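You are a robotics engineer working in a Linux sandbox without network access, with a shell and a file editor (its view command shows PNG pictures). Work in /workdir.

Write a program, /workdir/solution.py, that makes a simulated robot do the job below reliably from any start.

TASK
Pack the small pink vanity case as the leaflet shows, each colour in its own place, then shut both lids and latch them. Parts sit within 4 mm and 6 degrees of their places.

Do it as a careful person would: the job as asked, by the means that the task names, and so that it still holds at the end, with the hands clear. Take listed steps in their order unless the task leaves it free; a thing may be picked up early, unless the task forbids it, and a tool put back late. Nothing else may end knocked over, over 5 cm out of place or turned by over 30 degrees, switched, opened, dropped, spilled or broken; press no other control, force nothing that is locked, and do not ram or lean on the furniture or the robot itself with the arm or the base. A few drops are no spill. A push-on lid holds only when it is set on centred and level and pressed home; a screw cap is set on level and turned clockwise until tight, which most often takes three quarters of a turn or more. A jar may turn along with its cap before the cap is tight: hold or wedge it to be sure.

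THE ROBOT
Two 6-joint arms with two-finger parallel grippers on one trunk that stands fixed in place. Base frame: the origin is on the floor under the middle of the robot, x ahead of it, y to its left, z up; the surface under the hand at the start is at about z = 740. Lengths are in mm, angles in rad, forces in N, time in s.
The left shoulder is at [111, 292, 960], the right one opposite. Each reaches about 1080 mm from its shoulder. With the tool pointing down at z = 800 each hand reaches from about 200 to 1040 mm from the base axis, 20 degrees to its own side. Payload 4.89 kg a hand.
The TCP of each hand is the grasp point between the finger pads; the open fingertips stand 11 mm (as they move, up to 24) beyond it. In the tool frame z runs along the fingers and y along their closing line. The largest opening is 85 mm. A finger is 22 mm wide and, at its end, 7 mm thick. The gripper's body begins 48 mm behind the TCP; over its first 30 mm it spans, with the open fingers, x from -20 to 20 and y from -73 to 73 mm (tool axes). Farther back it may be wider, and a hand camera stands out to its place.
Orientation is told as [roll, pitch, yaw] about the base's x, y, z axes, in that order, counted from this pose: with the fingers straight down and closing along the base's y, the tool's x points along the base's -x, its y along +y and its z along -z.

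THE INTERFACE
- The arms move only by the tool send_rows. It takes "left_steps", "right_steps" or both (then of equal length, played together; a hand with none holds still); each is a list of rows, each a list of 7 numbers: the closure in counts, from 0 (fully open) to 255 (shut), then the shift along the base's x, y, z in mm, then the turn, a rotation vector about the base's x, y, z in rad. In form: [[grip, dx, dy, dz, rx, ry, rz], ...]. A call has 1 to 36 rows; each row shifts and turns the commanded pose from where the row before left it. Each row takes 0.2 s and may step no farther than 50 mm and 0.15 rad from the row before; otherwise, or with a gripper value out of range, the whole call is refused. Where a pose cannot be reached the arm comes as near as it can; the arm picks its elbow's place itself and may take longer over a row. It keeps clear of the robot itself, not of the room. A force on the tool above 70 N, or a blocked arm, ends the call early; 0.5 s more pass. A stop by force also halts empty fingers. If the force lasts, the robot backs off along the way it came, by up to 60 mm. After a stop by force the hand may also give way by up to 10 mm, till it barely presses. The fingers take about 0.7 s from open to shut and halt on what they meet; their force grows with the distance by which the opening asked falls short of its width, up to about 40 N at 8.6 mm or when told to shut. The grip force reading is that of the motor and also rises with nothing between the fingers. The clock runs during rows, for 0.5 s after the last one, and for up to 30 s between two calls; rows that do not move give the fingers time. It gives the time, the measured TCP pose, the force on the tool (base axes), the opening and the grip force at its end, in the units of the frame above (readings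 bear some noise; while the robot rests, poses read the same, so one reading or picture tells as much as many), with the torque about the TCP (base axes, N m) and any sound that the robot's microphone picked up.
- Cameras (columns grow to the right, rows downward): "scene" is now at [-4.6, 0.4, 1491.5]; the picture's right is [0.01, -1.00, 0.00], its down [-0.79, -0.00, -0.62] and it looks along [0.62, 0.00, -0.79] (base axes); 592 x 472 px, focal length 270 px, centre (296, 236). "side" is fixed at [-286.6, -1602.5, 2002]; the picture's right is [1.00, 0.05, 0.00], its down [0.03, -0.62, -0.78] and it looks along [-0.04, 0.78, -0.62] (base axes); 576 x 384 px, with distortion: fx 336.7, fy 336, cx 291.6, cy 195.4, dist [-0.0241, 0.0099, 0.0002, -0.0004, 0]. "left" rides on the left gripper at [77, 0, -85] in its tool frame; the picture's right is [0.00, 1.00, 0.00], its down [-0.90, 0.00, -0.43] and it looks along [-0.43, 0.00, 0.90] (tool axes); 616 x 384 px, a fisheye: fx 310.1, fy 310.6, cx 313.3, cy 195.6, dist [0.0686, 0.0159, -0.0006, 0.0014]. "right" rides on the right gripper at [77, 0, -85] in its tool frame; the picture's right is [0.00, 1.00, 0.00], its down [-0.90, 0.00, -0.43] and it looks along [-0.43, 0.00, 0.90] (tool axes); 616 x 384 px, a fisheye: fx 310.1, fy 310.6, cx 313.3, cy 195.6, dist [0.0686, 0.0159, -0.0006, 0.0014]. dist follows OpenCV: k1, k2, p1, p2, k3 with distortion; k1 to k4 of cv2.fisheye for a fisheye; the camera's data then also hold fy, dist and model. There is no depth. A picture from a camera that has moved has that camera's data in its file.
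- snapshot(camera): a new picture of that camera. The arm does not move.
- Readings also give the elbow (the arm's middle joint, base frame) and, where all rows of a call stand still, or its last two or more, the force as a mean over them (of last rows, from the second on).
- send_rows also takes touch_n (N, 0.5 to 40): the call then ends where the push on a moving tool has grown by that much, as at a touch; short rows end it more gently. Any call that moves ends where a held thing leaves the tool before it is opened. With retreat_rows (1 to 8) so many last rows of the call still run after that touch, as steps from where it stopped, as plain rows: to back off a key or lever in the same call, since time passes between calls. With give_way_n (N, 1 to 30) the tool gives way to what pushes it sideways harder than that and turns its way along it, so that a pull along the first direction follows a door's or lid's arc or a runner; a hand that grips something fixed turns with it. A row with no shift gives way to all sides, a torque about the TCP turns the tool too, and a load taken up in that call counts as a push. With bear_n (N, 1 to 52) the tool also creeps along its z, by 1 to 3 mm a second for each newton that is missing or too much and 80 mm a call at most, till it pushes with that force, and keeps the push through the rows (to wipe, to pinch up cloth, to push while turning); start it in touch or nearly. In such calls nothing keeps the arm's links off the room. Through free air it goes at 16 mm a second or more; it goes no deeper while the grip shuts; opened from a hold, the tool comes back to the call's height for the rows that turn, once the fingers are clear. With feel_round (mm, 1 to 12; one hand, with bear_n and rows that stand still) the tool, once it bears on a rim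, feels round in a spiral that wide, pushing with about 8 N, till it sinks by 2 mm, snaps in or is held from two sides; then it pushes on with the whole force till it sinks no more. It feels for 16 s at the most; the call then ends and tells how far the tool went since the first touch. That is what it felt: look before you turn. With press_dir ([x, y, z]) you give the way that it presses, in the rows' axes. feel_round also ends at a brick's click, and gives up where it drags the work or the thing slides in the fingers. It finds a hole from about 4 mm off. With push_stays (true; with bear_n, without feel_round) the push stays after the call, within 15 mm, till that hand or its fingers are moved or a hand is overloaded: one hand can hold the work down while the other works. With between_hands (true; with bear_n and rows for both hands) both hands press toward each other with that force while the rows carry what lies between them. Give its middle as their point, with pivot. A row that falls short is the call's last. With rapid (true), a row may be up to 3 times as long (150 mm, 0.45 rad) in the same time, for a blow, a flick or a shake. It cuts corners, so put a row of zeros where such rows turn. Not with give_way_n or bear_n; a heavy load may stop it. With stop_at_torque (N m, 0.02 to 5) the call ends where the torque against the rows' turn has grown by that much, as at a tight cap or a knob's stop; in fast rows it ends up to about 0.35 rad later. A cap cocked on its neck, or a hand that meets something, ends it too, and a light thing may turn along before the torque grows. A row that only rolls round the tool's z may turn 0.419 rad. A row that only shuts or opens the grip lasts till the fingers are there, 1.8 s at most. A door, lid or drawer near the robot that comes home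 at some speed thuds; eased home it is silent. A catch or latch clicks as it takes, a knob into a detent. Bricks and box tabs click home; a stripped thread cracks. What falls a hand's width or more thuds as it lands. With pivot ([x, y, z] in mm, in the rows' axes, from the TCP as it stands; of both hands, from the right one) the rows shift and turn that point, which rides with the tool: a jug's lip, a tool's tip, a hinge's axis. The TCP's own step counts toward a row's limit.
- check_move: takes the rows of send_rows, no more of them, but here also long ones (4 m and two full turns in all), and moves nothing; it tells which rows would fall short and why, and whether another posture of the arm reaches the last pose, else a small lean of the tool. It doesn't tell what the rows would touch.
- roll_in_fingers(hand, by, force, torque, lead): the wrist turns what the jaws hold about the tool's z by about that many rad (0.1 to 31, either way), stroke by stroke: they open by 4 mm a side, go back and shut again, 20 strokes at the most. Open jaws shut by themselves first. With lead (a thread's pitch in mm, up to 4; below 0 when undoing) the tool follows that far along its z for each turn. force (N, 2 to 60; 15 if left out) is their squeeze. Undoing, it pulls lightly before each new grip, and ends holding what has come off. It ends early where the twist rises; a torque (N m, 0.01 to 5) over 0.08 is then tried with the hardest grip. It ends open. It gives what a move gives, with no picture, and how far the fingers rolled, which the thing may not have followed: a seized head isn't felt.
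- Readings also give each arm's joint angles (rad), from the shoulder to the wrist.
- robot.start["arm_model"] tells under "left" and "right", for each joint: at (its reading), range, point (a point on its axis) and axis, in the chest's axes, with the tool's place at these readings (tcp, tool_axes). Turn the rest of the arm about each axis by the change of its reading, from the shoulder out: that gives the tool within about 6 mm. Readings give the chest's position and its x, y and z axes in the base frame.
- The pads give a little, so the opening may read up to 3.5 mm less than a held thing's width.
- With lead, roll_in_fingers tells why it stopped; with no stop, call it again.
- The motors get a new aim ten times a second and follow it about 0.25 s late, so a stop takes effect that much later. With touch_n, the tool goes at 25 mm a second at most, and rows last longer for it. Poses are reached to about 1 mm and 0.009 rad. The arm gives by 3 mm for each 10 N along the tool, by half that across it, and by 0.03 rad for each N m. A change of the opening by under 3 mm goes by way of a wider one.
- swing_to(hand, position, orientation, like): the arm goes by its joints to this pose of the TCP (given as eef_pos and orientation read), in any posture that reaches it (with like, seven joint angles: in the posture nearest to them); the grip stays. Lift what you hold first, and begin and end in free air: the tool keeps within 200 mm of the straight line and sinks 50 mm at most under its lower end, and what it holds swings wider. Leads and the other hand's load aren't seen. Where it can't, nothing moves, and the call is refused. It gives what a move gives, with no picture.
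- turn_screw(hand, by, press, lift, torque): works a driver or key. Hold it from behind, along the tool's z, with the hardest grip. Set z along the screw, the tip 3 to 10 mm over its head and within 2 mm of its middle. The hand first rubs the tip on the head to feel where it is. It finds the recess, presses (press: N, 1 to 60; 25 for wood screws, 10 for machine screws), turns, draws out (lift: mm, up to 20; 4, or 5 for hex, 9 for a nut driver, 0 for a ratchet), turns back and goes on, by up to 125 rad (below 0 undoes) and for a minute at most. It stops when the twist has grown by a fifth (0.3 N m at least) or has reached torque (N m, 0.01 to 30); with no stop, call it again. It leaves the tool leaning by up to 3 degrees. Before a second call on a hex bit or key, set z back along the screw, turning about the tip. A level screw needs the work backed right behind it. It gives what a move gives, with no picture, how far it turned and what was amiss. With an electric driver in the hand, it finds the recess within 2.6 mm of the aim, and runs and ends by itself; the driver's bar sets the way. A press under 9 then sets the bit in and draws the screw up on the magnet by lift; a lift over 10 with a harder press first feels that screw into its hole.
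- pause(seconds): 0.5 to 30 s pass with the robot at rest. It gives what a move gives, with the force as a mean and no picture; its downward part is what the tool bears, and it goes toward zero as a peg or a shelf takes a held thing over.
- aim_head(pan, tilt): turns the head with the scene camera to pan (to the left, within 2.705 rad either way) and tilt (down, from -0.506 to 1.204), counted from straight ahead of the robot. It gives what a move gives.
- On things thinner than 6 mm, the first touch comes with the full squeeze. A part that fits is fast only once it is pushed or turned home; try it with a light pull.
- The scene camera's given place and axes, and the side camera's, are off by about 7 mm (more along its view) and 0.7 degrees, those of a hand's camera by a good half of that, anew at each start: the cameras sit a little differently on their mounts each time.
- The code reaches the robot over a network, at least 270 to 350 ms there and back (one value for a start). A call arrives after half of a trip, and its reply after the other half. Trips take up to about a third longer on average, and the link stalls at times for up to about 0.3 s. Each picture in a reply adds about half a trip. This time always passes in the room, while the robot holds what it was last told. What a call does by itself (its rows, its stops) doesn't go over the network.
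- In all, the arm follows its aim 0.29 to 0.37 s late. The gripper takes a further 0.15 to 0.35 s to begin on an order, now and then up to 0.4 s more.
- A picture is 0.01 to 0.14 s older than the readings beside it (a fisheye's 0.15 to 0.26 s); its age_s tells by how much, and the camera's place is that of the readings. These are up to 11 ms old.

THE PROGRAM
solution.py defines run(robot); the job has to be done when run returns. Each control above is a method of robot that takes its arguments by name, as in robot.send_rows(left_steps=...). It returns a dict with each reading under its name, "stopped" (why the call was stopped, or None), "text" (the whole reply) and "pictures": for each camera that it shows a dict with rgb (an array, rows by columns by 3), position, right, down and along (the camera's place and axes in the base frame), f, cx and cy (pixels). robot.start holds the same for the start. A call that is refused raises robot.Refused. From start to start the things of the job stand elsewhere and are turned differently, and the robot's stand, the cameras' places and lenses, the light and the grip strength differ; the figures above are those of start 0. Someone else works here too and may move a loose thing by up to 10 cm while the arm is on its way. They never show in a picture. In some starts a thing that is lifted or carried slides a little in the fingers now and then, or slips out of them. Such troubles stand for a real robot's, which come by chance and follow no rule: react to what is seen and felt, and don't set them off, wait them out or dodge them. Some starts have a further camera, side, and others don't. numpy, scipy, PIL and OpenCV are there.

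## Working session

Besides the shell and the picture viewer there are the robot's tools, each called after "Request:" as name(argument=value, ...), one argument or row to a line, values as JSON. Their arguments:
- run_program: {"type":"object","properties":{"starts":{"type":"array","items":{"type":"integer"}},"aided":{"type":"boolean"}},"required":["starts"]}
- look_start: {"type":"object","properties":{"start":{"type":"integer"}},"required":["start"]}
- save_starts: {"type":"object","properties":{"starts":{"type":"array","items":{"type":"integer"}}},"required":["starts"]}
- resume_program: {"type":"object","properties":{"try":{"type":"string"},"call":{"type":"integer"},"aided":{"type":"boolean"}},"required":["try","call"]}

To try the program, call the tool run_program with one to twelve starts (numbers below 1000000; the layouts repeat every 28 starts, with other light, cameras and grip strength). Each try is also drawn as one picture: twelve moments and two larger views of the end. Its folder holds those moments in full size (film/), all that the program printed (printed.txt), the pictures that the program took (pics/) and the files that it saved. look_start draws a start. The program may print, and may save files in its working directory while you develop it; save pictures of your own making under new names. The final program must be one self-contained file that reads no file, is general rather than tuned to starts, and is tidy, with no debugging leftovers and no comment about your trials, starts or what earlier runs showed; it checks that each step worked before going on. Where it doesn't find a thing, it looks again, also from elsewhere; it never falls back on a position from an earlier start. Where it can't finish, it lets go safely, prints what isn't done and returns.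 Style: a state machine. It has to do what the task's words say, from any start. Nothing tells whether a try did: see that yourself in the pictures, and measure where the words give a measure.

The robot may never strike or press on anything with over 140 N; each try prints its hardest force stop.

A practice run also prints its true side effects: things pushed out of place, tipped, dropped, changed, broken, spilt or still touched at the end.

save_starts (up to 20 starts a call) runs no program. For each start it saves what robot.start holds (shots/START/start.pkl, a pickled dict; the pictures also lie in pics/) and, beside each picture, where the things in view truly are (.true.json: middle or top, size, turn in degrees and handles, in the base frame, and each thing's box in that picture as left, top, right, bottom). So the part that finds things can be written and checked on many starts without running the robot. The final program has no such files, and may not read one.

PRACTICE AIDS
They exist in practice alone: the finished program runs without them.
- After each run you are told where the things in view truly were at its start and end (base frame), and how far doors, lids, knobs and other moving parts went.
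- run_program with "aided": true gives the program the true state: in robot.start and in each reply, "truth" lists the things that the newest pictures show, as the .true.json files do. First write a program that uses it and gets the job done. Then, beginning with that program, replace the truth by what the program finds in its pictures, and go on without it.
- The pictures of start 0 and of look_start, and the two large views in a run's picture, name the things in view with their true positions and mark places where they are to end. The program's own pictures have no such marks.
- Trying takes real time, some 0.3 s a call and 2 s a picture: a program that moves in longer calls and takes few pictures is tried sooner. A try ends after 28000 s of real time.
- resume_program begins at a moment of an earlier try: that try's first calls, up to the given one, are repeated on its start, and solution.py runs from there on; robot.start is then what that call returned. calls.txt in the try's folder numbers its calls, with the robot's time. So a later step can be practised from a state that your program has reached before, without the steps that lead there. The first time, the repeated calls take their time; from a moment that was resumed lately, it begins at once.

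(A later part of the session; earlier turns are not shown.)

```bash
cd /workdir; cat > summ.py <<'E'
import json,glob,pickle,sys
def truth(s):
    out=[]
    for f in sorted(glob.glob(f'shots/{s}/pics/*.true.json')):
        for t in json.load(open(f))['things']:
            if not any(o['name']==t['name'] and o.get('centre')==t.get('centre') for o in out): out.append(t)
    return out
if __name__=='__main__':
  for s in range(28):
    T=truth(s)
    d=pickle.load(open(f'shots/{s}/start.pkl','rb'))
    print(s,len(T),list(d['pictures']),'f',d['pictures']['scene']['f'],d['pictures']['scene']['rgb'].shape,d['pictures']['left']['f'],d['pictures']['left']['rgb'].shape,d['left_eef_pos'],d['right_eef_pos'])
    for t in T:
        if 'tray' in t['name'] or 'divider' in t['name'] or t['tilt']>8 or not any(w in t['name'] for w in ['lip','nail','tint','box','palette']): print('    ',t['name'],t['centre'],t['yaw'],t['tilt'],t['foot_top_z'])
E
python3 summ.py
```

```text
0 16 ['scene', 'right', 'left', 'side'] f 269.9 (472, 592, 3) 310.1 (384, 616, 3) [622.2, 499.0, 1035.1] [554.6, -82.7, 1079.0]
     case divider [646.0, -367.0, 776.0] -90.0 2 [746.0, 806.0]
     case divider [684.0, -367.0, 776.0] -90.0 2 [746.0, 806.0]
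     skin tint [496.0, 460.0, 758.0] 179.0 90 [735.0, 782.0]
     small lift-out tray [508.0, -386.0, 766.0] 89.0 0 [746.0, 786.0]
1 16 ['scene', 'right', 'left', 'side'] f 298.6 (472, 592, 3) 310.1 (384, 616, 3) [470.6, 472.3, 1027.7] [560.4, -12.5, 1010.6]
     case divider [596.0, -367.0, 776.0] -90.0 2 [746.0, 806.0]
     case divider [634.0, -367.0, 776.0] -90.0 2 [746.0, 806.0]
     matte lip colour [699.0, 346.0, 751.0] 91.0 90 [738.0, 764.0]
     small lift-out tray [413.0, -456.0, 766.0] -13.0 0 [746.0, 786.0]
2 16 ['scene', 'right', 'left', 'side'] f 283.7 (472, 592, 3) 310.1 (384, 616, 3) [575.1, 418.4, 1051.3] [551.6, -99.7, 1084.8]
     case divider [696.0, -417.0, 776.0] -90.0 2 [746.0, 806.0]
     case divider [734.0, -417.0, 776.0] -90.0 2 [746.0, 806.0]
     small lift-out tray [521.0, -458.0, 766.0] -180.0 0 [746.0, 786.0]
3 16 ['scene', 'right', 'left', 'side'] f 234.7 (472, 592, 3) 310.1 (384, 616, 3) [482.9, 391.3, 1100.8] [554.0, -85.2, 1082.2]
     case divider [696.0, -367.0, 776.0] -90.0 2 [746.0, 806.0]
     case divider [734.0, -367.0, 776.0] -90.0 2 [746.0, 806.0]
     small lift-out tray [542.0, -448.0, 766.0] 1.0 0 [746.0, 786.0]
4 16 ['scene', 'right', 'left', 'side'] f 295.1 (472, 592, 3) 310.1 (384, 616, 3) [570.0, 528.8, 1084.3] [555.7, -74.0, 1031.3]
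     case divider [546.0, -367.0, 776.0] -90.0 2 [746.0, 806.0]
     case divider [584.0, -367.0, 776.0] -90.0 2 [746.0, 806.0]
     small lift-out tray [381.0, -334.0, 766.0] -177.0 0 [746.0, 786.0]
5 16 ['scene', 'right', 'left', 'side'] f 306.2 (472, 592, 3) 310.1 (384, 616, 3) [578.7, 306.3, 1091.7] [614.3, -113.1, 1069.3]
     case divider [646.0, -467.0, 776.0] -90.0 2 [746.0, 806.0]
     case divider [684.0, -467.0, 776.0] -90.0 2 [746.0, 806.0]
     matte lip colour [694.0, 354.0, 751.0] -1.0 90 [736.0, 766.0]
     small lift-out tray [488.0, -467.0, 766.0] -90.0 0 [746.0, 786.0]
6 16 ['scene', 'right', 'left', 'side'] f 270.5 (472, 592, 3) 310.1 (384, 616, 3) [591.7, 518.0, 1037.1] [558.6, -46.4, 1028.5]
     case divider [746.0, -317.0, 776.0] -90.0 2 [746.0, 806.0]
     case divider [784.0, -317.0, 776.0] -90.0 2 [746.0, 806.0]
     small lift-out tray [636.0, -363.0, 766.0] -180.0 0 [746.0, 786.0]
7 16 ['scene', 'right', 'left', 'side'] f 298.8 (472, 592, 3) 310.1 (384, 616, 3) [578.9, 516.4, 1050.0] [558.7, -47.7, 1058.7]
     case divider [596.0, -417.0, 776.0] -90.0 2 [746.0, 806.0]
     case divider [634.0, -417.0, 776.0] -90.0 2 [746.0, 806.0]
     small lift-out tray [394.0, -436.0, 766.0] -13.0 0 [746.0, 786.0]
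8 16 ['scene', 'right', 'left', 'side'] f 224.0 (472, 592, 3) 310.1 (384, 616, 3) [556.5, 578.8, 1031.6] [560.0, 26.0, 1025.4]
     case divider [696.0, -367.0, 776.0] -90.0 2 [746.0, 806.0]
     case divider [734.0, -367.0, 776.0] -90.0 2 [746.0, 806.0]
     small lift-out tray [493.0, -348.0, 766.0] -8.0 0 [746.0, 786.0]
9 16 ['scene', 'right', 'left', 'side'] f 271.0 (472, 592, 3) 310.1 (384, 616, 3) [416.6, 490.9, 1040.0] [560.5, 3.7, 1017.9]
     case divider [596.0, -317.0, 776.0] -90.0 2 [746.0, 806.0]
     case divider [634.0, -317.0, 776.0] -90.0 2 [746.0, 806.0]
     skin tint [716.0, 361.0, 758.0] 84.0 90 [733.0, 783.0]
     small lift-out tray [417.0, -275.0, 766.0] 81.0 0 [746.0, 786.0]
10 16 ['scene', 'right', 'left', 'side'] f 261.7 (472, 592, 3) 310.1 (384, 616, 3) [535.8, 409.3, 1083.7] [639.7, -177.6, 1074.9]
     case divider [696.0, -417.0, 776.0] -90.0 2 [746.0, 806.0]
     case divider [734.0, -417.0, 776.0] -90.0 2 [746.0, 806.0]
     matte lip colour [440.0, 391.0, 751.0] 180.0 90 [736.0, 766.0]
     small lift-out tray [565.0, -436.0, 766.0] -179.0 0 [746.0, 786.0]
11 16 ['scene', 'right', 'left', 'side'] f 249.8 (472, 592, 3) 310.1 (384, 616, 3) [455.8, 400.7, 1020.2] [559.3, -38.1, 1008.2]
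     case divider [696.0, -367.0, 776.0] -90.0 2 [746.0, 806.0]
     case divider [734.0, -367.0, 776.0] -90.0 2 [746.0, 806.0]
     nail lacquer [587.0, 467.0, 754.0] -1.0 90 [736.0, 772.0]
     small lift-out tray [538.0, -367.0, 766.0] -90.0 0 [746.0, 786.0]
12 16 ['scene', 'right', 'left', 'side'] f 259.1 (472, 592, 3) 310.1 (384, 616, 3) [512.4, 429.2, 1092.2] [559.5, -30.2, 1086.8]
     case divider [646.0, -317.0, 776.0] -90.0 2 [746.0, 806.0]
     case divider [684.0, -317.0, 776.0] -90.0 2 [746.0, 806.0]
     small lift-out tray [479.0, -348.0, 766.0] 179.0 0 [746.0, 786.0]
13 16 ['scene', 'right', 'left', 'side'] f 238.3 (472, 592, 3) 310.1 (384, 616, 3) [660.9, 426.4, 1019.0] [557.4, -60.7, 1082.6]
     case divider [596.0, -417.0, 776.0] -90.0 2 [746.0, 806.0]
     case divider [634.0, -417.0, 776.0] -90.0 2 [746.0, 806.0]
     matte lip colour [542.0, 396.0, 751.0] 6.0 90 [736.0, 767.0]
     small lift-out tray [440.0, -472.0, 766.0] -72.0 0 [746.0, 786.0]
14 16 ['scene', 'right', 'left', 'side'] f 236.8 (472, 592, 3) 310.1 (384, 616, 3) [590.3, 390.6, 1064.3] [543.4, -137.7, 1050.9]
     case divider [596.0, -467.0, 776.0] -90.0 2 [746.0, 806.0]
     case divider [634.0, -467.0, 776.0] -90.0 2 [746.0, 806.0]
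     skin tint [475.0, 370.0, 757.0] -3.0 90 [735.0, 779.0]
     small lift-out tray [421.0, -457.0, 766.0] 13.0 0 [746.0, 786.0]
15 16 ['scene', 'right', 'left', 'side'] f 251.0 (472, 592, 3) 310.1 (384, 616, 3) [439.6, 455.3, 1105.0] [598.5, -91.5, 1061.9]
     case divider [646.0, -367.0, 776.0] -90.0 2 [746.0, 806.0]
     case divider [684.0, -367.0, 776.0] -90.0 2 [746.0, 806.0]
     nail lacquer [462.0, 519.0, 754.0] 35.0 90 [736.0, 772.0]
     skin tint [516.0, 449.0, 757.0] 170.0 90 [735.0, 779.0]
     small lift-out tray [488.0, -367.0, 766.0] -90.0 0 [746.0, 786.0]
16 16 ['scene', 'right', 'left', 'side'] f 225.9 (472, 592, 3) 310.1 (384, 616, 3) [511.5, 432.2, 1007.4] [559.6, -29.2, 1092.9]
     case divider [596.0, -317.0, 776.0] -90.0 2 [746.0, 806.0]
     case divider [634.0, -317.0, 776.0] -90.0 2 [746.0, 806.0]
     small lift-out tray [430.0, -381.0, 766.0] 7.0 0 [746.0, 786.0]
17 16 ['scene', 'right', 'left', 'side'] f 246.5 (472, 592, 3) 310.1 (384, 616, 3) [447.9, 452.5, 1040.4] [606.9, -56.5, 1028.5]
     case divider [546.0, -367.0, 776.0] -90.0 2 [746.0, 806.0]
     case divider [584.0, -367.0, 776.0] -90.0 2 [746.0, 806.0]
     matte lip colour [309.0, 447.0, 751.0] 174.0 90 [736.0, 766.0]
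     matte lip colour [646.0, 224.0, 751.0] -90.0 90 [736.0, 766.0]
     small lift-out tray [395.0, -404.0, 766.0] -98.0 0 [746.0, 786.0]
18 16 ['scene', 'right', 'left', 'side'] f 231.0 (472, 592, 3) 310.1 (384, 616, 3) [520.9, 473.4, 1090.9] [551.0, -103.6, 1035.7]
     case divider [696.0, -367.0, 776.0] -90.0 2 [746.0, 806.0]
     case divider [734.0, -367.0, 776.0] -90.0 2 [746.0, 806.0]
     small lift-out tray [513.0, -391.0, 766.0] 23.0 0 [746.0, 786.0]
19 16 ['scene', 'right', 'left', 'side'] f 226.3 (472, 592, 3) 310.1 (384, 616, 3) [518.2, 419.6, 1089.9] [549.8, -109.2, 1067.6]
     case divider [596.0, -417.0, 776.0] -90.0 2 [746.0, 806.0]
     case divider [634.0, -417.0, 776.0] -90.0 2 [746.0, 806.0]
     matte lip colour [336.0, 399.0, 751.0] 180.0 90 [736.0, 766.0]
     nail lacquer [719.0, 298.0, 754.0] -82.0 90 [736.0, 772.0]
     small lift-out tray [432.0, -508.0, 766.0] 86.0 0 [746.0, 786.0]
20 16 ['scene', 'right', 'left', 'side'] f 222.5 (472, 592, 3) 310.1 (384, 616, 3) [592.1, 445.5, 1013.7] [551.8, -98.4, 1057.0]
     case divider [746.0, -367.0, 776.0] -90.0 2 [746.0, 806.0]
     case divider [784.0, -367.0, 776.0] -90.0 2 [746.0, 806.0]
     small lift-out tray [593.0, -413.0, 766.0] -7.0 0 [746.0, 786.0]
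21 16 ['scene', 'right', 'left', 'side'] f 295.6 (472, 592, 3) 310.1 (384, 616, 3) [507.2, 383.1, 1062.0] [539.4, -152.8, 1092.3]
     case divider [646.0, -467.0, 776.0] -90.0 2 [746.0, 806.0]
     case divider [684.0, -467.0, 776.0] -90.0 2 [746.0, 806.0]
     small lift-out tray [516.0, -450.0, 766.0] -176.0 0 [746.0, 786.0]
22 16 ['scene', 'right', 'left', 'side'] f 276.8 (472, 592, 3) 310.1 (384, 616, 3) [445.4, 468.9, 1024.6] [560.3, -18.4, 1042.9]
     case divider [696.0, -267.0, 776.0] -90.0 2 [746.0, 806.0]
     case divider [734.0, -267.0, 776.0] -90.0 2 [746.0, 806.0]
     small lift-out tray [541.0, -316.0, 766.0] 162.0 0 [746.0, 786.0]
23 16 ['scene', 'right', 'left', 'side'] f 220.7 (472, 592, 3) 310.1 (384, 616, 3) [475.4, 429.1, 1005.8] [474.3, 17.7, 1109.6]
     case divider [546.0, -367.0, 776.0] -90.0 2 [746.0, 806.0]
     case divider [584.0, -367.0, 776.0] -90.0 2 [746.0, 806.0]
     small lift-out tray [381.0, -446.0, 766.0] -76.0 0 [746.0, 786.0]
24 16 ['scene', 'right', 'left', 'side'] f 273.0 (472, 592, 3) 310.1 (384, 616, 3) [610.0, 365.3, 1095.2] [552.6, -93.7, 1054.1]
     case divider [746.0, -367.0, 776.0] -90.0 2 [746.0, 806.0]
     case divider [784.0, -367.0, 776.0] -90.0 2 [746.0, 806.0]
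     skin tint [553.0, 475.0, 758.0] -13.0 90 [736.0, 780.0]
     small lift-out tray [582.0, -454.0, 766.0] -92.0 0 [746.0, 786.0]
25 16 ['scene', 'right', 'left', 'side'] f 237.3 (472, 592, 3) 310.1 (384, 616, 3) [378.6, 520.7, 1065.7] [470.0, 62.5, 1062.2]
     case divider [596.0, -267.0, 776.0] -90.0 2 [746.0, 806.0]
     case divider [634.0, -267.0, 776.0] -90.0 2 [746.0, 806.0]
     small lift-out tray [434.0, -360.0, 766.0] 117.0 0 [746.0, 786.0]
26 16 ['scene', 'right', 'left', 'side'] f 267.6 (472, 592, 3) 310.1 (384, 616, 3) [512.9, 501.7, 1063.0] [616.2, -41.8, 1011.5]
     case divider [596.0, -367.0, 776.0] -90.0 2 [746.0, 806.0]
     case divider [634.0, -367.0, 776.0] -90.0 2 [746.0, 806.0]
     small lift-out tray [451.0, -408.0, 766.0] -178.0 0 [746.0, 786.0]
27 16 ['scene', 'right', 'left', 'side'] f 261.2 (472, 592, 3) 310.1 (384, 616, 3) [549.7, 451.7, 1026.2] [554.5, -83.5, 1053.1]
     case divider [596.0, -367.0, 776.0] -90.0 2 [746.0, 806.0]
     case divider [634.0, -367.0, 776.0] -90.0 2 [746.0, 806.0]
     small lift-out tray [427.0, -434.0, 766.0] -63.0 0 [746.0, 786.0]
```

```bash
cd /workdir; cat > lib0.py <<'E'
import numpy as np, cv2, pickle, math
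from scipy.spatial.transform import Rotation as Rot
R0=np.diag([-1.,1.,-1.])
def rv(v): return Rot.from_rotvec(v).as_matrix()
def ori(roll=0,pitch=0,yaw=0): return Rot.from_euler('xyz',[roll,pitch,yaw]).as_matrix()@R0
class Bot:
    def __init__(s,robot):
        s.r=robot; s.last=robot.start; s.grip={'left':0,'right':0}; s.n=0; s.log=[]
    def pose(s,h):
        return np.array(s.last[h+'_eef_pos'],float), ori(*s.last[h+'_orientation'])
    def send(s,h,rows,**k):
        s.last=s.r.send_rows(**{h+'_steps':[[float(x) for x in r] for r in rows]},**k)
        if s.last['stopped']: print('STOP',s.last['stopped'])
        return s.last
    def rows(s,h,p,R=None,step=40,astep=0.12,grip=None,frm=None):
        p0,Rr=frm or s.pose(h)
        if R is None: R=Rr
        if grip is not None: s.grip[h]=grip
        d=np.array(p,float)-p0; w=Rot.from_matrix(R@Rr.T).as_rotvec()
        n=max(1,math.ceil(np.linalg.norm(d)/step),math.ceil(np.linalg.norm(w)/astep))
        return [[s.grip[h],*(d/n),*(w/n)] for _ in range(n)]
    def go(s,h,p,R=None,step=40,astep=0.12,grip=None,**k):
        rows=s.rows(h,p,R,step,astep,grip)
        for i in range(0,len(rows),36):
            r=s.send(h,rows[i:i+36],**k)
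            if r['stopped']: break
        return r
    def snap(s,c,name):
        r=s.r.snapshot(camera=c); p=r['pictures'][c]
        pickle.dump({'pic':p,'truth':r.get('truth'),'pose':{h:s.pose(h) for h in('left','right')}},open(name+'.pkl','wb'))
        cv2.imwrite(name+'.png',p['rgb'][:,:,::-1]); return p
E
cp lib0.py solution.py; cat >> solution.py <<'E'
def run(robot):
    b=Bot(robot)
    r=b.go('right',[560,-80,1100],ori())
    print(r['text']); print(r.keys(), r['pictures'].keys())
    r=b.go('right',[700,-80,1100],ori(0,-0.5,0)); print(r['text'])
    r=robot.snapshot(camera='right'); print(r['text'],r.keys())
    b.snap('right','l0')
    b.snap('scene','s0')
    r=b.go('right',[780,-80,1050],ori(0,-0.5,0)); print(r['text'])
    b.snap('right','l1')
    r=b.go('right',[600,-80,1100],ori(0,0,0)); print(r['text'])
    r=b.go('right',[560,-80,1050],ori(0,0.3,0)); print(r['text'])
    b.snap('right','c0')
    r=b.go('right',[600,-370,1000],ori(0,0.2,0)); print(r['text'])
    b.snap('right','c1')
    b.snap('scene','s1')
E
```

```text
(no output)
```

Request:
run_program(
  starts=[0],
  aided=true,
)

```text
start 0: the program ran to its end; ended at 15 s after 13 calls; force stops 0; side effects: none; picture: runs/004_start0/film.png
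truly, at the start (base frame, mm): case divider middle [646.0, -367.0, 776.0], turned -90.0 degrees; case divider middle [684.0, -367.0, 776.0], turned -90.0 degrees; matte lip colour middle [565.0, 168.0, 782.0], turned -179.0 degrees; matte lip colour middle [520.0, 482.0, 776.0], turned 51.0 degrees; matte lip colour middle [585.0, 230.0, 782.0], turned -17.0 degrees; matte lip colour middle [619.0, 164.0, 782.0], turned 158.0 degrees; nail lacquer middle [365.0, 138.0, 782.0], turned 94.0 degrees; nail lacquer middle [438.0, 164.0, 782.0], turned -16.0 degrees; nail lacquer middle [633.0, 353.0, 782.0], turned -172.0 degrees; skin tint middle [465.0, 287.0, 782.0], turned -5.0 degrees; skin tint middle [496.0, 460.0, 758.0], turned 179.0 degrees; small lift-out tray middle [508.0, -386.0, 766.0], turned 89.0 degrees; wispy lash box middle [827.0, 234.0, 750.0], turned -156.0 degrees; cotton pad box middle [715.0, 236.0, 755.0], turned 83.0 degrees; brow palette middle [421.0, 481.0, 750.0], turned -82.0 degrees; hoop earring box middle [637.0, 434.0, 754.0], turned -153.0 degrees
truly, at the end (base frame, mm): case divider middle [646.0, -367.0, 776.0], turned -90.0 degrees; case divider middle [684.0, -367.0, 776.0], turned -90.0 degrees; matte lip colour middle [565.0, 168.0, 782.0], turned -179.0 degrees; matte lip colour middle [520.0, 482.0, 776.0], turned 51.0 degrees; matte lip colour middle [585.0, 230.0, 782.0], turned -17.0 degrees; matte lip colour middle [619.0, 164.0, 782.0], turned 158.0 degrees; nail lacquer middle [365.0, 138.0, 782.0], turned 94.0 degrees; nail lacquer middle [438.0, 164.0, 782.0], turned -16.0 degrees; nail lacquer middle [633.0, 353.0, 782.0], turned -172.0 degrees; skin tint middle [465.0, 287.0, 782.0], turned -5.0 degrees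; skin tint middle [496.0, 460.0, 758.0], turned 179.0 degrees; small lift-out tray middle [508.0, -386.0, 766.0], turned 89.0 degrees; wispy lash box middle [827.0, 234.0, 750.0], turned -156.0 degrees; cotton pad box middle [715.0, 236.0, 755.0], turned 83.0 degrees; brow palette middle [421.0, 481.0, 750.0], turned -82.0 degrees; hoop earring box middle [637.0, 434.0, 754.0], turned -153.0 degrees
est position: [0.2, -0.0, 960.0]
chest axes: [[1.0, 0.0, -0.0001], [0.0, 1.0, 0.0], [0.0001, 0.0, 1.0]]
head pan, tilt: [0.005, 0.906]
t: 9.3
left_eef_pos: [622.1, 498.9, 1035.2]
left_orientation: [0.0, 0.0, 0.0]
left_ft_force: [0.3, 0.6, 0.4]
left_moment: [0.01, 0.01, 0.01]
left_opening: 84.9
left_finger_force: 0.1
left_joint angles: [-0.377, 0.173, 0.0, 1.66, 1.833, 1.571, -0.377]
left_elbow: [129.5, 436.5, 1378.8]
right_eef_pos: [599.9, -80.4, 1098.0]
right_orientation: [0.002, -0.009, 0.002]
right_ft_force: [-0.7, 0.4, 0.0]
right_moment: [-0.01, -0.03, -0.02]
right_opening: 85.2
right_finger_force: 0.0
right_joint angles: [0.351, 0.312, 0.0, 1.323, 1.644, 1.573, 0.349]
right_elbow: [180.2, -369.9, 1363.3]
right joints allow a turn about the tool's z of: [2.618, -3.316]
chest position: [0.0, -0.0, 960.0]
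chest axes: [[1.0, 0.0, 0.0], [0.0, 1.0, 0.0], [0.0, 0.0, 1.0]]
head pan, tilt: [0.005, 0.906]
t: 10.9
left_eef_pos: [622.3, 499.0, 1035.0]
left_orientation: [0.0, 0.0, 0.0]
left_ft_force: [-0.4, 0.0, -0.1]
left_moment: [0.01, 0.02, 0.03]
left_opening: 84.9
left_finger_force: 0.0
left_joint angles: [-0.377, 0.173, 0.0, 1.66, 1.833, 1.571, -0.377]
left_elbow: [129.5, 436.5, 1378.8]
right_eef_pos: [560.1, -79.6, 1053.3]
right_orientation: [-0.002, 0.304, -0.005]
right_ft_force: [0.4, 0.2, -0.2]
right_moment: [-0.01, 0.01, -0.03]
right_opening: 85.2
right_finger_force: 0.1
right_joint angles: [0.333, 0.403, 0.0, 1.267, 1.381, 1.473, 0.325]
right_elbow: [215.3, -358.4, 1351.1]
right joints allow a turn about the tool's z of: [2.618, -3.316]
chest position: [0.3, -0.0, 960.0]
chest axes: [[1.0, 0.0, -0.0002], [0.0, 1.0, 0.0], [0.0002, 0.0, 1.0]]
head pan, tilt: [0.005, 0.906]
t: 14.2
left_eef_pos: [622.4, 498.6, 1035.1]
left_orientation: [0.0, 0.0, 0.0]
left_ft_force: [-0.5, 0.0, -0.2]
left_moment: [-0.03, 0.03, 0.02]
left_opening: 84.9
left_finger_force: 0.1
left_joint angles: [-0.377, 0.173, 0.0, 1.66, 1.833, 1.571, -0.377]
left_elbow: [132.6, 439.8, 1377.5]
right_eef_pos: [601.7, -371.0, 999.9]
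right_orientation: [0.002, 0.203, 0.002]
right_ft_force: [0.6, 0.1, -0.3]
right_moment: [0.02, -0.02, -0.01]
right_opening: 85.2
right_finger_force: 0.1
right_joint angles: [-0.147, 0.248, 0.0, 1.621, 1.667, 1.599, -0.145]
right_elbow: [164.1, -426.0, 1374.8]
right joints allow a turn about the tool's z of: [3.142, -2.793]
chest position: [0.1, -0.1, 960.0]
chest axes: [[1.0, -0.0001, -0.0001], [0.0001, 1.0, 0.0], [0.0001, 0.0, 1.0]]
head pan, tilt: [0.005, 0.906]
```

```bash
cd /workdir; ls -R runs/004_start0; cat runs/004_start0/calls.txt; head -70 runs/004_start0/printed.txt; cd runs/004_start0; python3 -c "
import sys; sys.path.insert(0,'/workdir')
import cv2
from mont import mont
mont([cv2.imread(f)[::-1,::-1] for f in ['l0.png','l1.png']],'/workdir/v/a.png',1,None,2.5)
mont([cv2.imread(f)[::-1,::-1] for f in ['c0.png','c1.png']],'/workdir/v/b.png',1,None,2.5)
"
```

```text
runs/004_start0:
c0.pkl
c0.png
c1.pkl
c1.png
calls.txt
film
film.png
l0.pkl
l0.png
l1.pkl
l1.png
pics
printed.txt
s0.pkl
s0.png
s1.pkl
s1.png
solution.py

runs/004_start0/film:
00_0s.png
01_0s.png
02_5s.png
03_5s.png
04_5s.png
05_11s.png
06_11s.png
07_15s.png
08_15s.png
09_15s.png
10_15s.png
11_15s.png

runs/004_start0/pics:
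000_left.json
000_left.png
000_right.json
000_right.png
000_scene.json
000_scene.png
000_side.json
000_side.png
003_right.json
003_right.png
004_right.json
004_right.png
005_scene.json
005_scene.png
007_right.json
007_right.png
011_right.json
011_right.png
013_right.json
013_right.png
014_scene.json
014_scene.png
1 1.2 s send_rows
2 3.2 s send_rows
3 3.6 s snapshot
4 4.1 s snapshot
5 4.7 s snapshot
6 6.5 s send_rows
7 6.9 s snapshot
8 9.3 s send_rows
9 10.9 s send_rows
10 11.3 s snapshot
11 14.2 s send_rows
12 14.5 s snapshot
13 15.1 s snapshot
t: 1.2
left_eef_pos: [622.1, 498.9, 1035.2]
left_orientation: [0.0, 0.0, 0.0]
left_ft_force: [-0.4, -0.1, 0.1]
left_moment: [-0.05, -0.01, 0.01]
left_opening: 84.9
left_finger_force: 0.1
left_joint angles: [-0.377, 0.173, 0.0, 1.66, 1.833, 1.571, -0.377]
left_elbow: [129.5, 436.5, 1378.8]
right_eef_pos: [560.6, -81.7, 1102.1]
right_orientation: [0.0, -0.002, 0.0]
right_ft_force: [0.5, 0.6, 0.2]
right_moment: [-0.02, 0.02, 0.01]
right_opening: 85.2
right_finger_force: 0.1
right_joint angles: [0.372, 0.232, 0.0, 1.414, 1.648, 1.571, 0.37]
right_elbow: [149.9, -378.0, 1375.9]
right joints allow a turn about the tool's z of: [2.618, -3.316]
chest position: [0.1, -0.0, 960.0]
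chest axes: [[1.0, 0.0, 0.0], [0.0, 1.0, 0.0], [0.0, 0.0, 1.0]]
head pan, tilt: [0.005, 0.906]
dict_keys(['stopped', 'text', 't', 'left_eef_pos', 'left_orientation', 'left_ft_force', 'left_moment', 'left_opening', 'left_finger_force', 'left_joint angles', 'left_elbow', 'right_eef_pos', 'right_orientation', 'right_ft_force', 'right_moment', 'right_opening', 'right_finger_force', 'right_joint angles', 'right_elbow', "right joints allow a turn about the tool's z of", 'chest position', 'chest axes', 'head pan, tilt', 'truth', 'pictures']) dict_keys([])
t: 3.2
left_eef_pos: [622.2, 499.0, 1035.1]
left_orientation: [0.0, 0.0, 0.0]
left_ft_force: [-0.2, -0.1, 0.1]
left_moment: [-0.01, -0.03, 0.03]
left_opening: 84.9
left_finger_force: 0.1
left_joint angles: [-0.377, 0.173, 0.0, 1.66, 1.833, 1.571, -0.377]
left_elbow: [129.5, 436.5, 1378.8]
right_eef_pos: [698.4, -78.6, 1097.4]
right_orientation: [0.0, -0.492, 0.0]
right_ft_force: [1.1, -0.1, -0.1]
right_moment: [0.0, 0.0, 0.02]
right_opening: 85.2
right_finger_force: 0.1
right_joint angles: [0.361, 0.339, 0.0, 1.478, 2.283, 1.738, 0.323]
right_elbow: [189.9, -363.6, 1362.9]
right joints allow a turn about the tool's z of: [2.618, -3.316]
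chest position: [0.2, -0.0, 960.0]
chest axes: [[1.0, 0.0, -0.0001], [0.0, 1.0, 0.0], [0.0001, 0.0, 1.0]]
head pan, tilt: [0.005, 0.906]
taken dict_keys(['stopped', 'text', 'taken', 'truth', 'pictures'])
t: 6.5
left_eef_pos: [622.2, 499.0, 1035.1]
left_orientation: [0.0, 0.0, 0.0]
left_ft_force: [-0.3, 0.0, -0.4]
left_moment: [0.0, 0.0, -0.02]
left_opening: 84.9
left_finger_force: 0.0
left_joint angles: [-0.377, 0.173, 0.0, 1.66, 1.833, 1.571, -0.377]
left_elbow: [129.5, 436.5, 1378.8]
right_eef_pos: [780.1, -79.7, 1049.6]
right_orientation: [0.0, -0.503, 0.002]
right_ft_force: [0.7, 0.4, -0.7]
right_moment: [0.0, 0.02, 0.03]
right_opening: 85.2
right_finger_force: 0.0
right_joint angles: [0.319, 0.531, 0.0, 1.328, 2.34, 1.721, 0.281]
right_elbow: [262.9, -347.3, 1329.1]
right joints allow a turn about the tool's z of: [2.793, -3.316]
chest position: [0.2, -0.0, 960.0]
chest axes: [[1.0, 0.0, -0.0001], [0.0, 1.0, 0.0], [0.0001, 0.0, 1.0]]
head pan, tilt: [0.005, 0.906]
t: 9.3
left_eef_pos: [622.1, 498.9, 1035.2]
left_orientation: [0.0, 0.0, 0.0]
left_ft_force: [0.3, 0.6, 0.4]
left_moment: [0.01, 0.01, 0.01]
```

View /workdir/v/a.png

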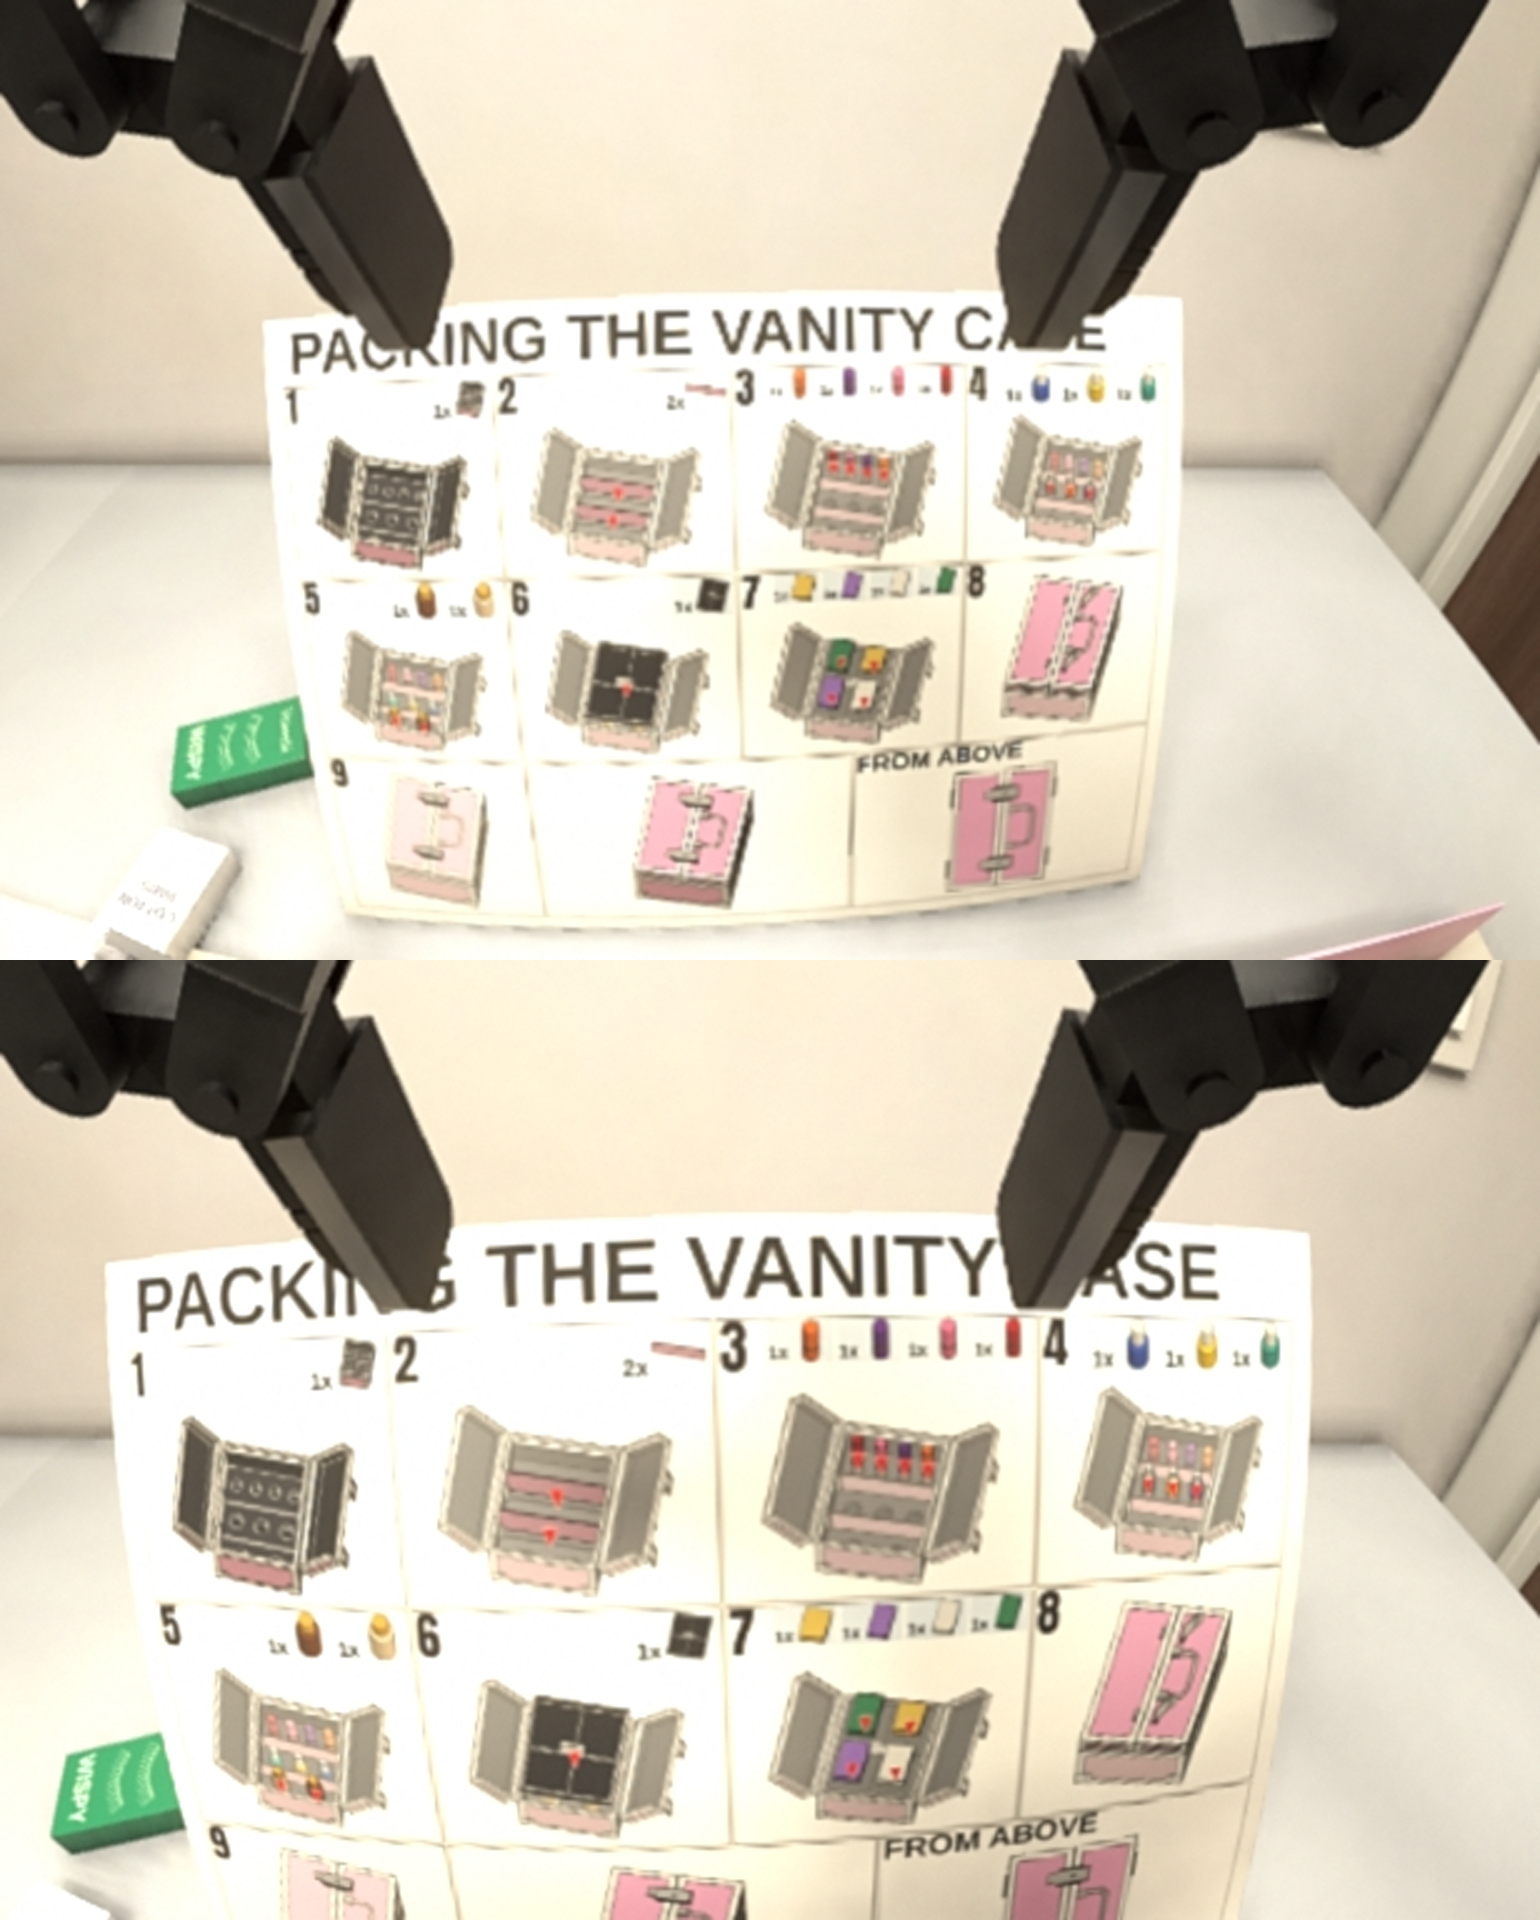

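View /workdir/v/b.png

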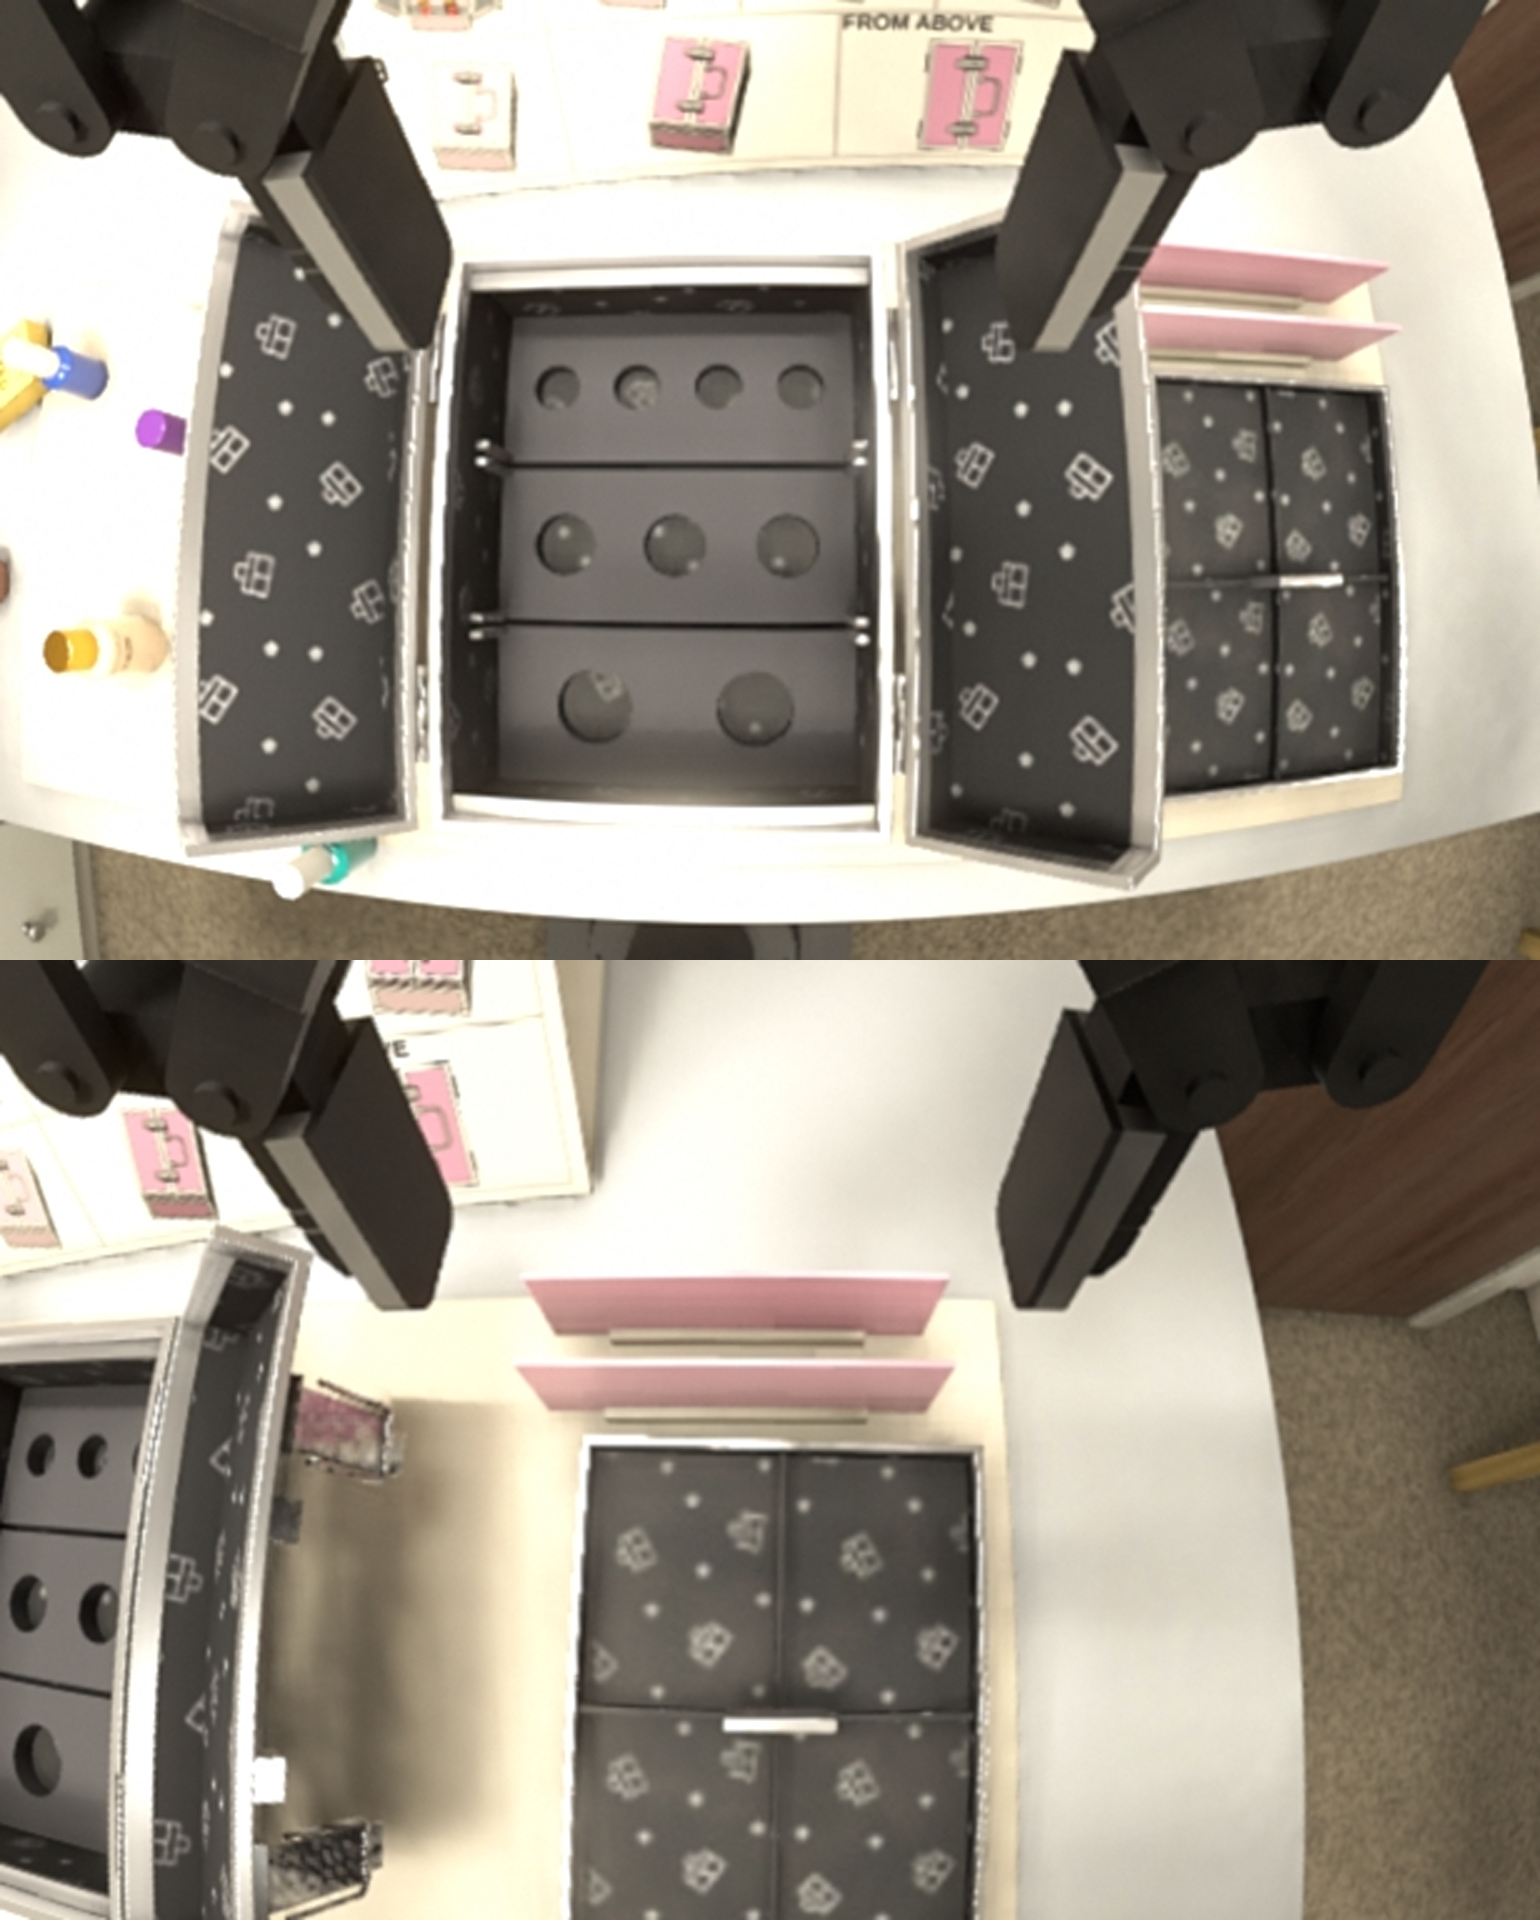

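```bash
cd /workdir; cat > cam.py <<'E'
import numpy as np, cv2, pickle
def load(f): return pickle.load(open(f,'rb'))
class Cam:
    def __init__(s,p):
        s.p=p; s.C=np.array(p['position'],float); M=np.array([p['right'],p['down'],p['along']],float)
        u,_,vt=np.linalg.svd(M); s.M=u@vt
        s.f=np.array([p['f'],p.get('fy',p['f'])]); s.c=np.array([p['cx'],p['cy']]); s.k=np.array(p.get('dist',[0]*4)); s.fish=p.get('model')=='fisheye'
        s.rgb=p.get('rgb')
    def proj(s,P):
        q=(np.asarray(P,float)-s.C)@s.M.T
        if not s.fish: return q[...,:2]/q[...,2:]*s.f+s.c
        r=np.hypot(q[...,0],q[...,1])+1e-12; t=np.arctan2(r,q[...,2]); t2=t*t; k=s.k
        d=t*(1+t2*(k[0]+t2*(k[1]+t2*(k[2]+t2*k[3]))))
        return q[...,:2]*(d/r)[...,None]*s.f+s.c
    def ray(s,uv):
        x=(np.asarray(uv,float)-s.c)/s.f
        if not s.fish: q=np.concatenate([x,np.ones_like(x[...,:1])],-1)
        else:
            d=np.linalg.norm(x,axis=-1)+1e-12; t=d.copy(); k=s.k
            for _ in range(12):
                t2=t*t; t=d/(1+t2*(k[0]+t2*(k[1]+t2*(k[2]+t2*k[3]))))
            q=np.concatenate([x*(np.sin(t)/d)[...,None],np.cos(t)[...,None]],-1)
        q=q@s.M; return q/np.linalg.norm(q,axis=-1,keepdims=True)
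    def onz(s,uv,z):
        r=s.ray(uv); return s.C+r*((z-s.C[2])/r[...,2])[...,None]
    def plane(s,o,ex,ey,w,h,img=None):
        g=np.array(o)+np.arange(w)[None,:,None]*np.array(ex)+np.arange(h)[:,None,None]*np.array(ey)
        uv=s.proj(g).astype(np.float32)
        return cv2.remap(s.rgb if img is None else img,uv[...,0],uv[...,1],cv2.INTER_CUBIC)
def tri(cams,uvs):
    A=np.zeros((3,3));b=np.zeros(3)
    for c,u in zip(cams,uvs):
        r=c.ray(u);P=np.eye(3)-np.outer(r,r);A+=P;b+=P@c.C
    X=np.linalg.solve(A,b); return X,[np.round(c.proj(X)-u,1) for c,u in zip(cams,uvs)]
E
python3 -c "
from cam import *
c0=Cam(load('runs/004_start0/l0.pkl')['pic']);c1=Cam(load('runs/004_start0/l1.pkl')['pic'])
f=lambda x,y:(615-(x-.75)/2.5,383-(y%960-.75)/2.5)
for a,b in [((263,321),(106,1263)),((1182,299),(1309,1234)),((742,577),(724,1604)),((745,757),(735,1845))]:
    print(tri([c0,c1],[f(*a),f(*b)]))
"
```

```text
(array([ 880.31893556,  144.54314437, 1007.52937029]), [array([-0. ,  0.2]), array([ 0. , -0.3])])
(array([ 903.36120491, -277.19063873, 1006.10476453]), [array([0. , 0.2]), array([-0. , -0.2])])
(array([848.32985091, -70.44090126, 887.03211498]), [array([1. , 0.3]), array([-1.4, -0.4])])
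(array([787.44826751, -73.07033328, 831.22662977]), [array([0., 0.]), array([-0., -0.])])
```

```bash
cd /workdir; cat >> lib0.py <<'E'
CAMP=np.array([77.,0,-85]); CAMA=math.atan2(0.4318,0.902)
def campose(C,look,yaw=0):
    """tool pose with the camera at C, tilted `look` rad forward from straight down, facing yaw"""
    R=ori(0,-(look-CAMA),yaw)
    return np.array(C,float)-R@CAMP,R
E
cp lib0.py solution.py; cat >> solution.py <<'E'
def run(robot):
    b=Bot(robot)
    b.go('right',[600,-80,1120],ori(0,-0.5,0))
    k=0
    for C,look,yaw in [([730,90,1040],1.1,0),([730,-20,1040],1.1,0),([740,-130,1040],1.1,0),([745,-220,1040],1.1,0),([720,-130,990],1.05,0),([715,-50,990],1.05,0.6),([720,-90,960],0.9,0),([720,-90,960],0.9,0.5),([720,-110,960],0.9,-0.4)]:
        p,R=campose(C,look,yaw); print(p)
        b.go('right',p,R)
        robot.pause(seconds=0.5)
        b.snap('right',f'l{k}');k+=1
E
```

```text
(no output)
```

Request:
run_program(
  starts=[0],
)

```text
start 0: the program ran to its end; ended at 40 s after 28 calls; force stops 0; side effects: none; picture: runs/005_start0/film.png
truly, at the start (base frame, mm): case divider middle [646.0, -367.0, 776.0], turned -90.0 degrees; case divider middle [684.0, -367.0, 776.0], turned -90.0 degrees; matte lip colour middle [565.0, 168.0, 782.0], turned -179.0 degrees; matte lip colour middle [520.0, 482.0, 776.0], turned 51.0 degrees; matte lip colour middle [585.0, 230.0, 782.0], turned -17.0 degrees; matte lip colour middle [619.0, 164.0, 782.0], turned 158.0 degrees; nail lacquer middle [365.0, 138.0, 782.0], turned 94.0 degrees; nail lacquer middle [438.0, 164.0, 782.0], turned -16.0 degrees; nail lacquer middle [633.0, 353.0, 782.0], turned -172.0 degrees; skin tint middle [465.0, 287.0, 782.0],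 turned -5.0 degrees; skin tint middle [496.0, 460.0, 758.0], turned 179.0 degrees; small lift-out tray middle [508.0, -386.0, 766.0], turned 89.0 degrees; wispy lash box middle [827.0, 234.0, 750.0], turned -156.0 degrees; cotton pad box middle [715.0, 236.0, 755.0], turned 83.0 degrees; brow palette middle [421.0, 481.0, 750.0], turned -82.0 degrees; hoop earring box middle [637.0, 434.0, 754.0], turned -153.0 degrees
truly, at the end (base frame, mm): case divider middle [646.0, -367.0, 776.0], turned -90.0 degrees; case divider middle [684.0, -367.0, 776.0], turned -90.0 degrees; matte lip colour middle [565.0, 168.0, 782.0], turned -179.0 degrees; matte lip colour middle [520.0, 482.0, 776.0], turned 51.0 degrees; matte lip colour middle [585.0, 230.0, 782.0], turned -17.0 degrees; matte lip colour middle [619.0, 164.0, 782.0], turned 158.0 degrees; nail lacquer middle [365.0, 138.0, 782.0], turned 94.0 degrees; nail lacquer middle [438.0, 164.0, 782.0], turned -16.0 degrees; nail lacquer middle [633.0, 353.0, 782.0], turned -172.0 degrees; skin tint middle [465.0, 287.0, 782.0], turned -5.0 degrees; skin tint middle [496.0, 460.0, 758.0], turned 179.0 degrees; small lift-out tray middle [508.0, -386.0, 766.0], turned 89.0 degrees; wispy lash box middle [827.0, 234.0, 750.0], turned -156.0 degrees; cotton pad box middle [715.0, 236.0, 755.0], turned 83.0 degrees; brow palette middle [421.0, 481.0, 750.0], turned -82.0 degrees; hoop earring box middle [637.0, 434.0, 754.0], turned -153.0 degrees
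[ 842.81287605   90.         1019.32985252]
[ 842.81287605  -20.         1019.32985252]
[ 852.81287605 -130.         1019.32985252]
[ 857.81287605 -220.         1019.32985252]
[ 831.63881253 -130.          963.71739099]
[807.13948799  13.03601524 963.71739099]
[826.457605  -90.        917.3294207]
[813.42533773 -38.96150538 917.3294207 ]
[ 818.05394748 -151.45654407  917.3294207 ]
```

```bash
cd /workdir/runs/005_start0; python3 -c "
import sys; sys.path.insert(0,'/workdir')
import cv2
from mont import mont
mont([cv2.imread(f'l{i}.png')[::-1,::-1][100:] for i in [0,2,3,4,6,7]],'/workdir/v/a.png',2,None,1.6)
"
```

```text
(no output)
```

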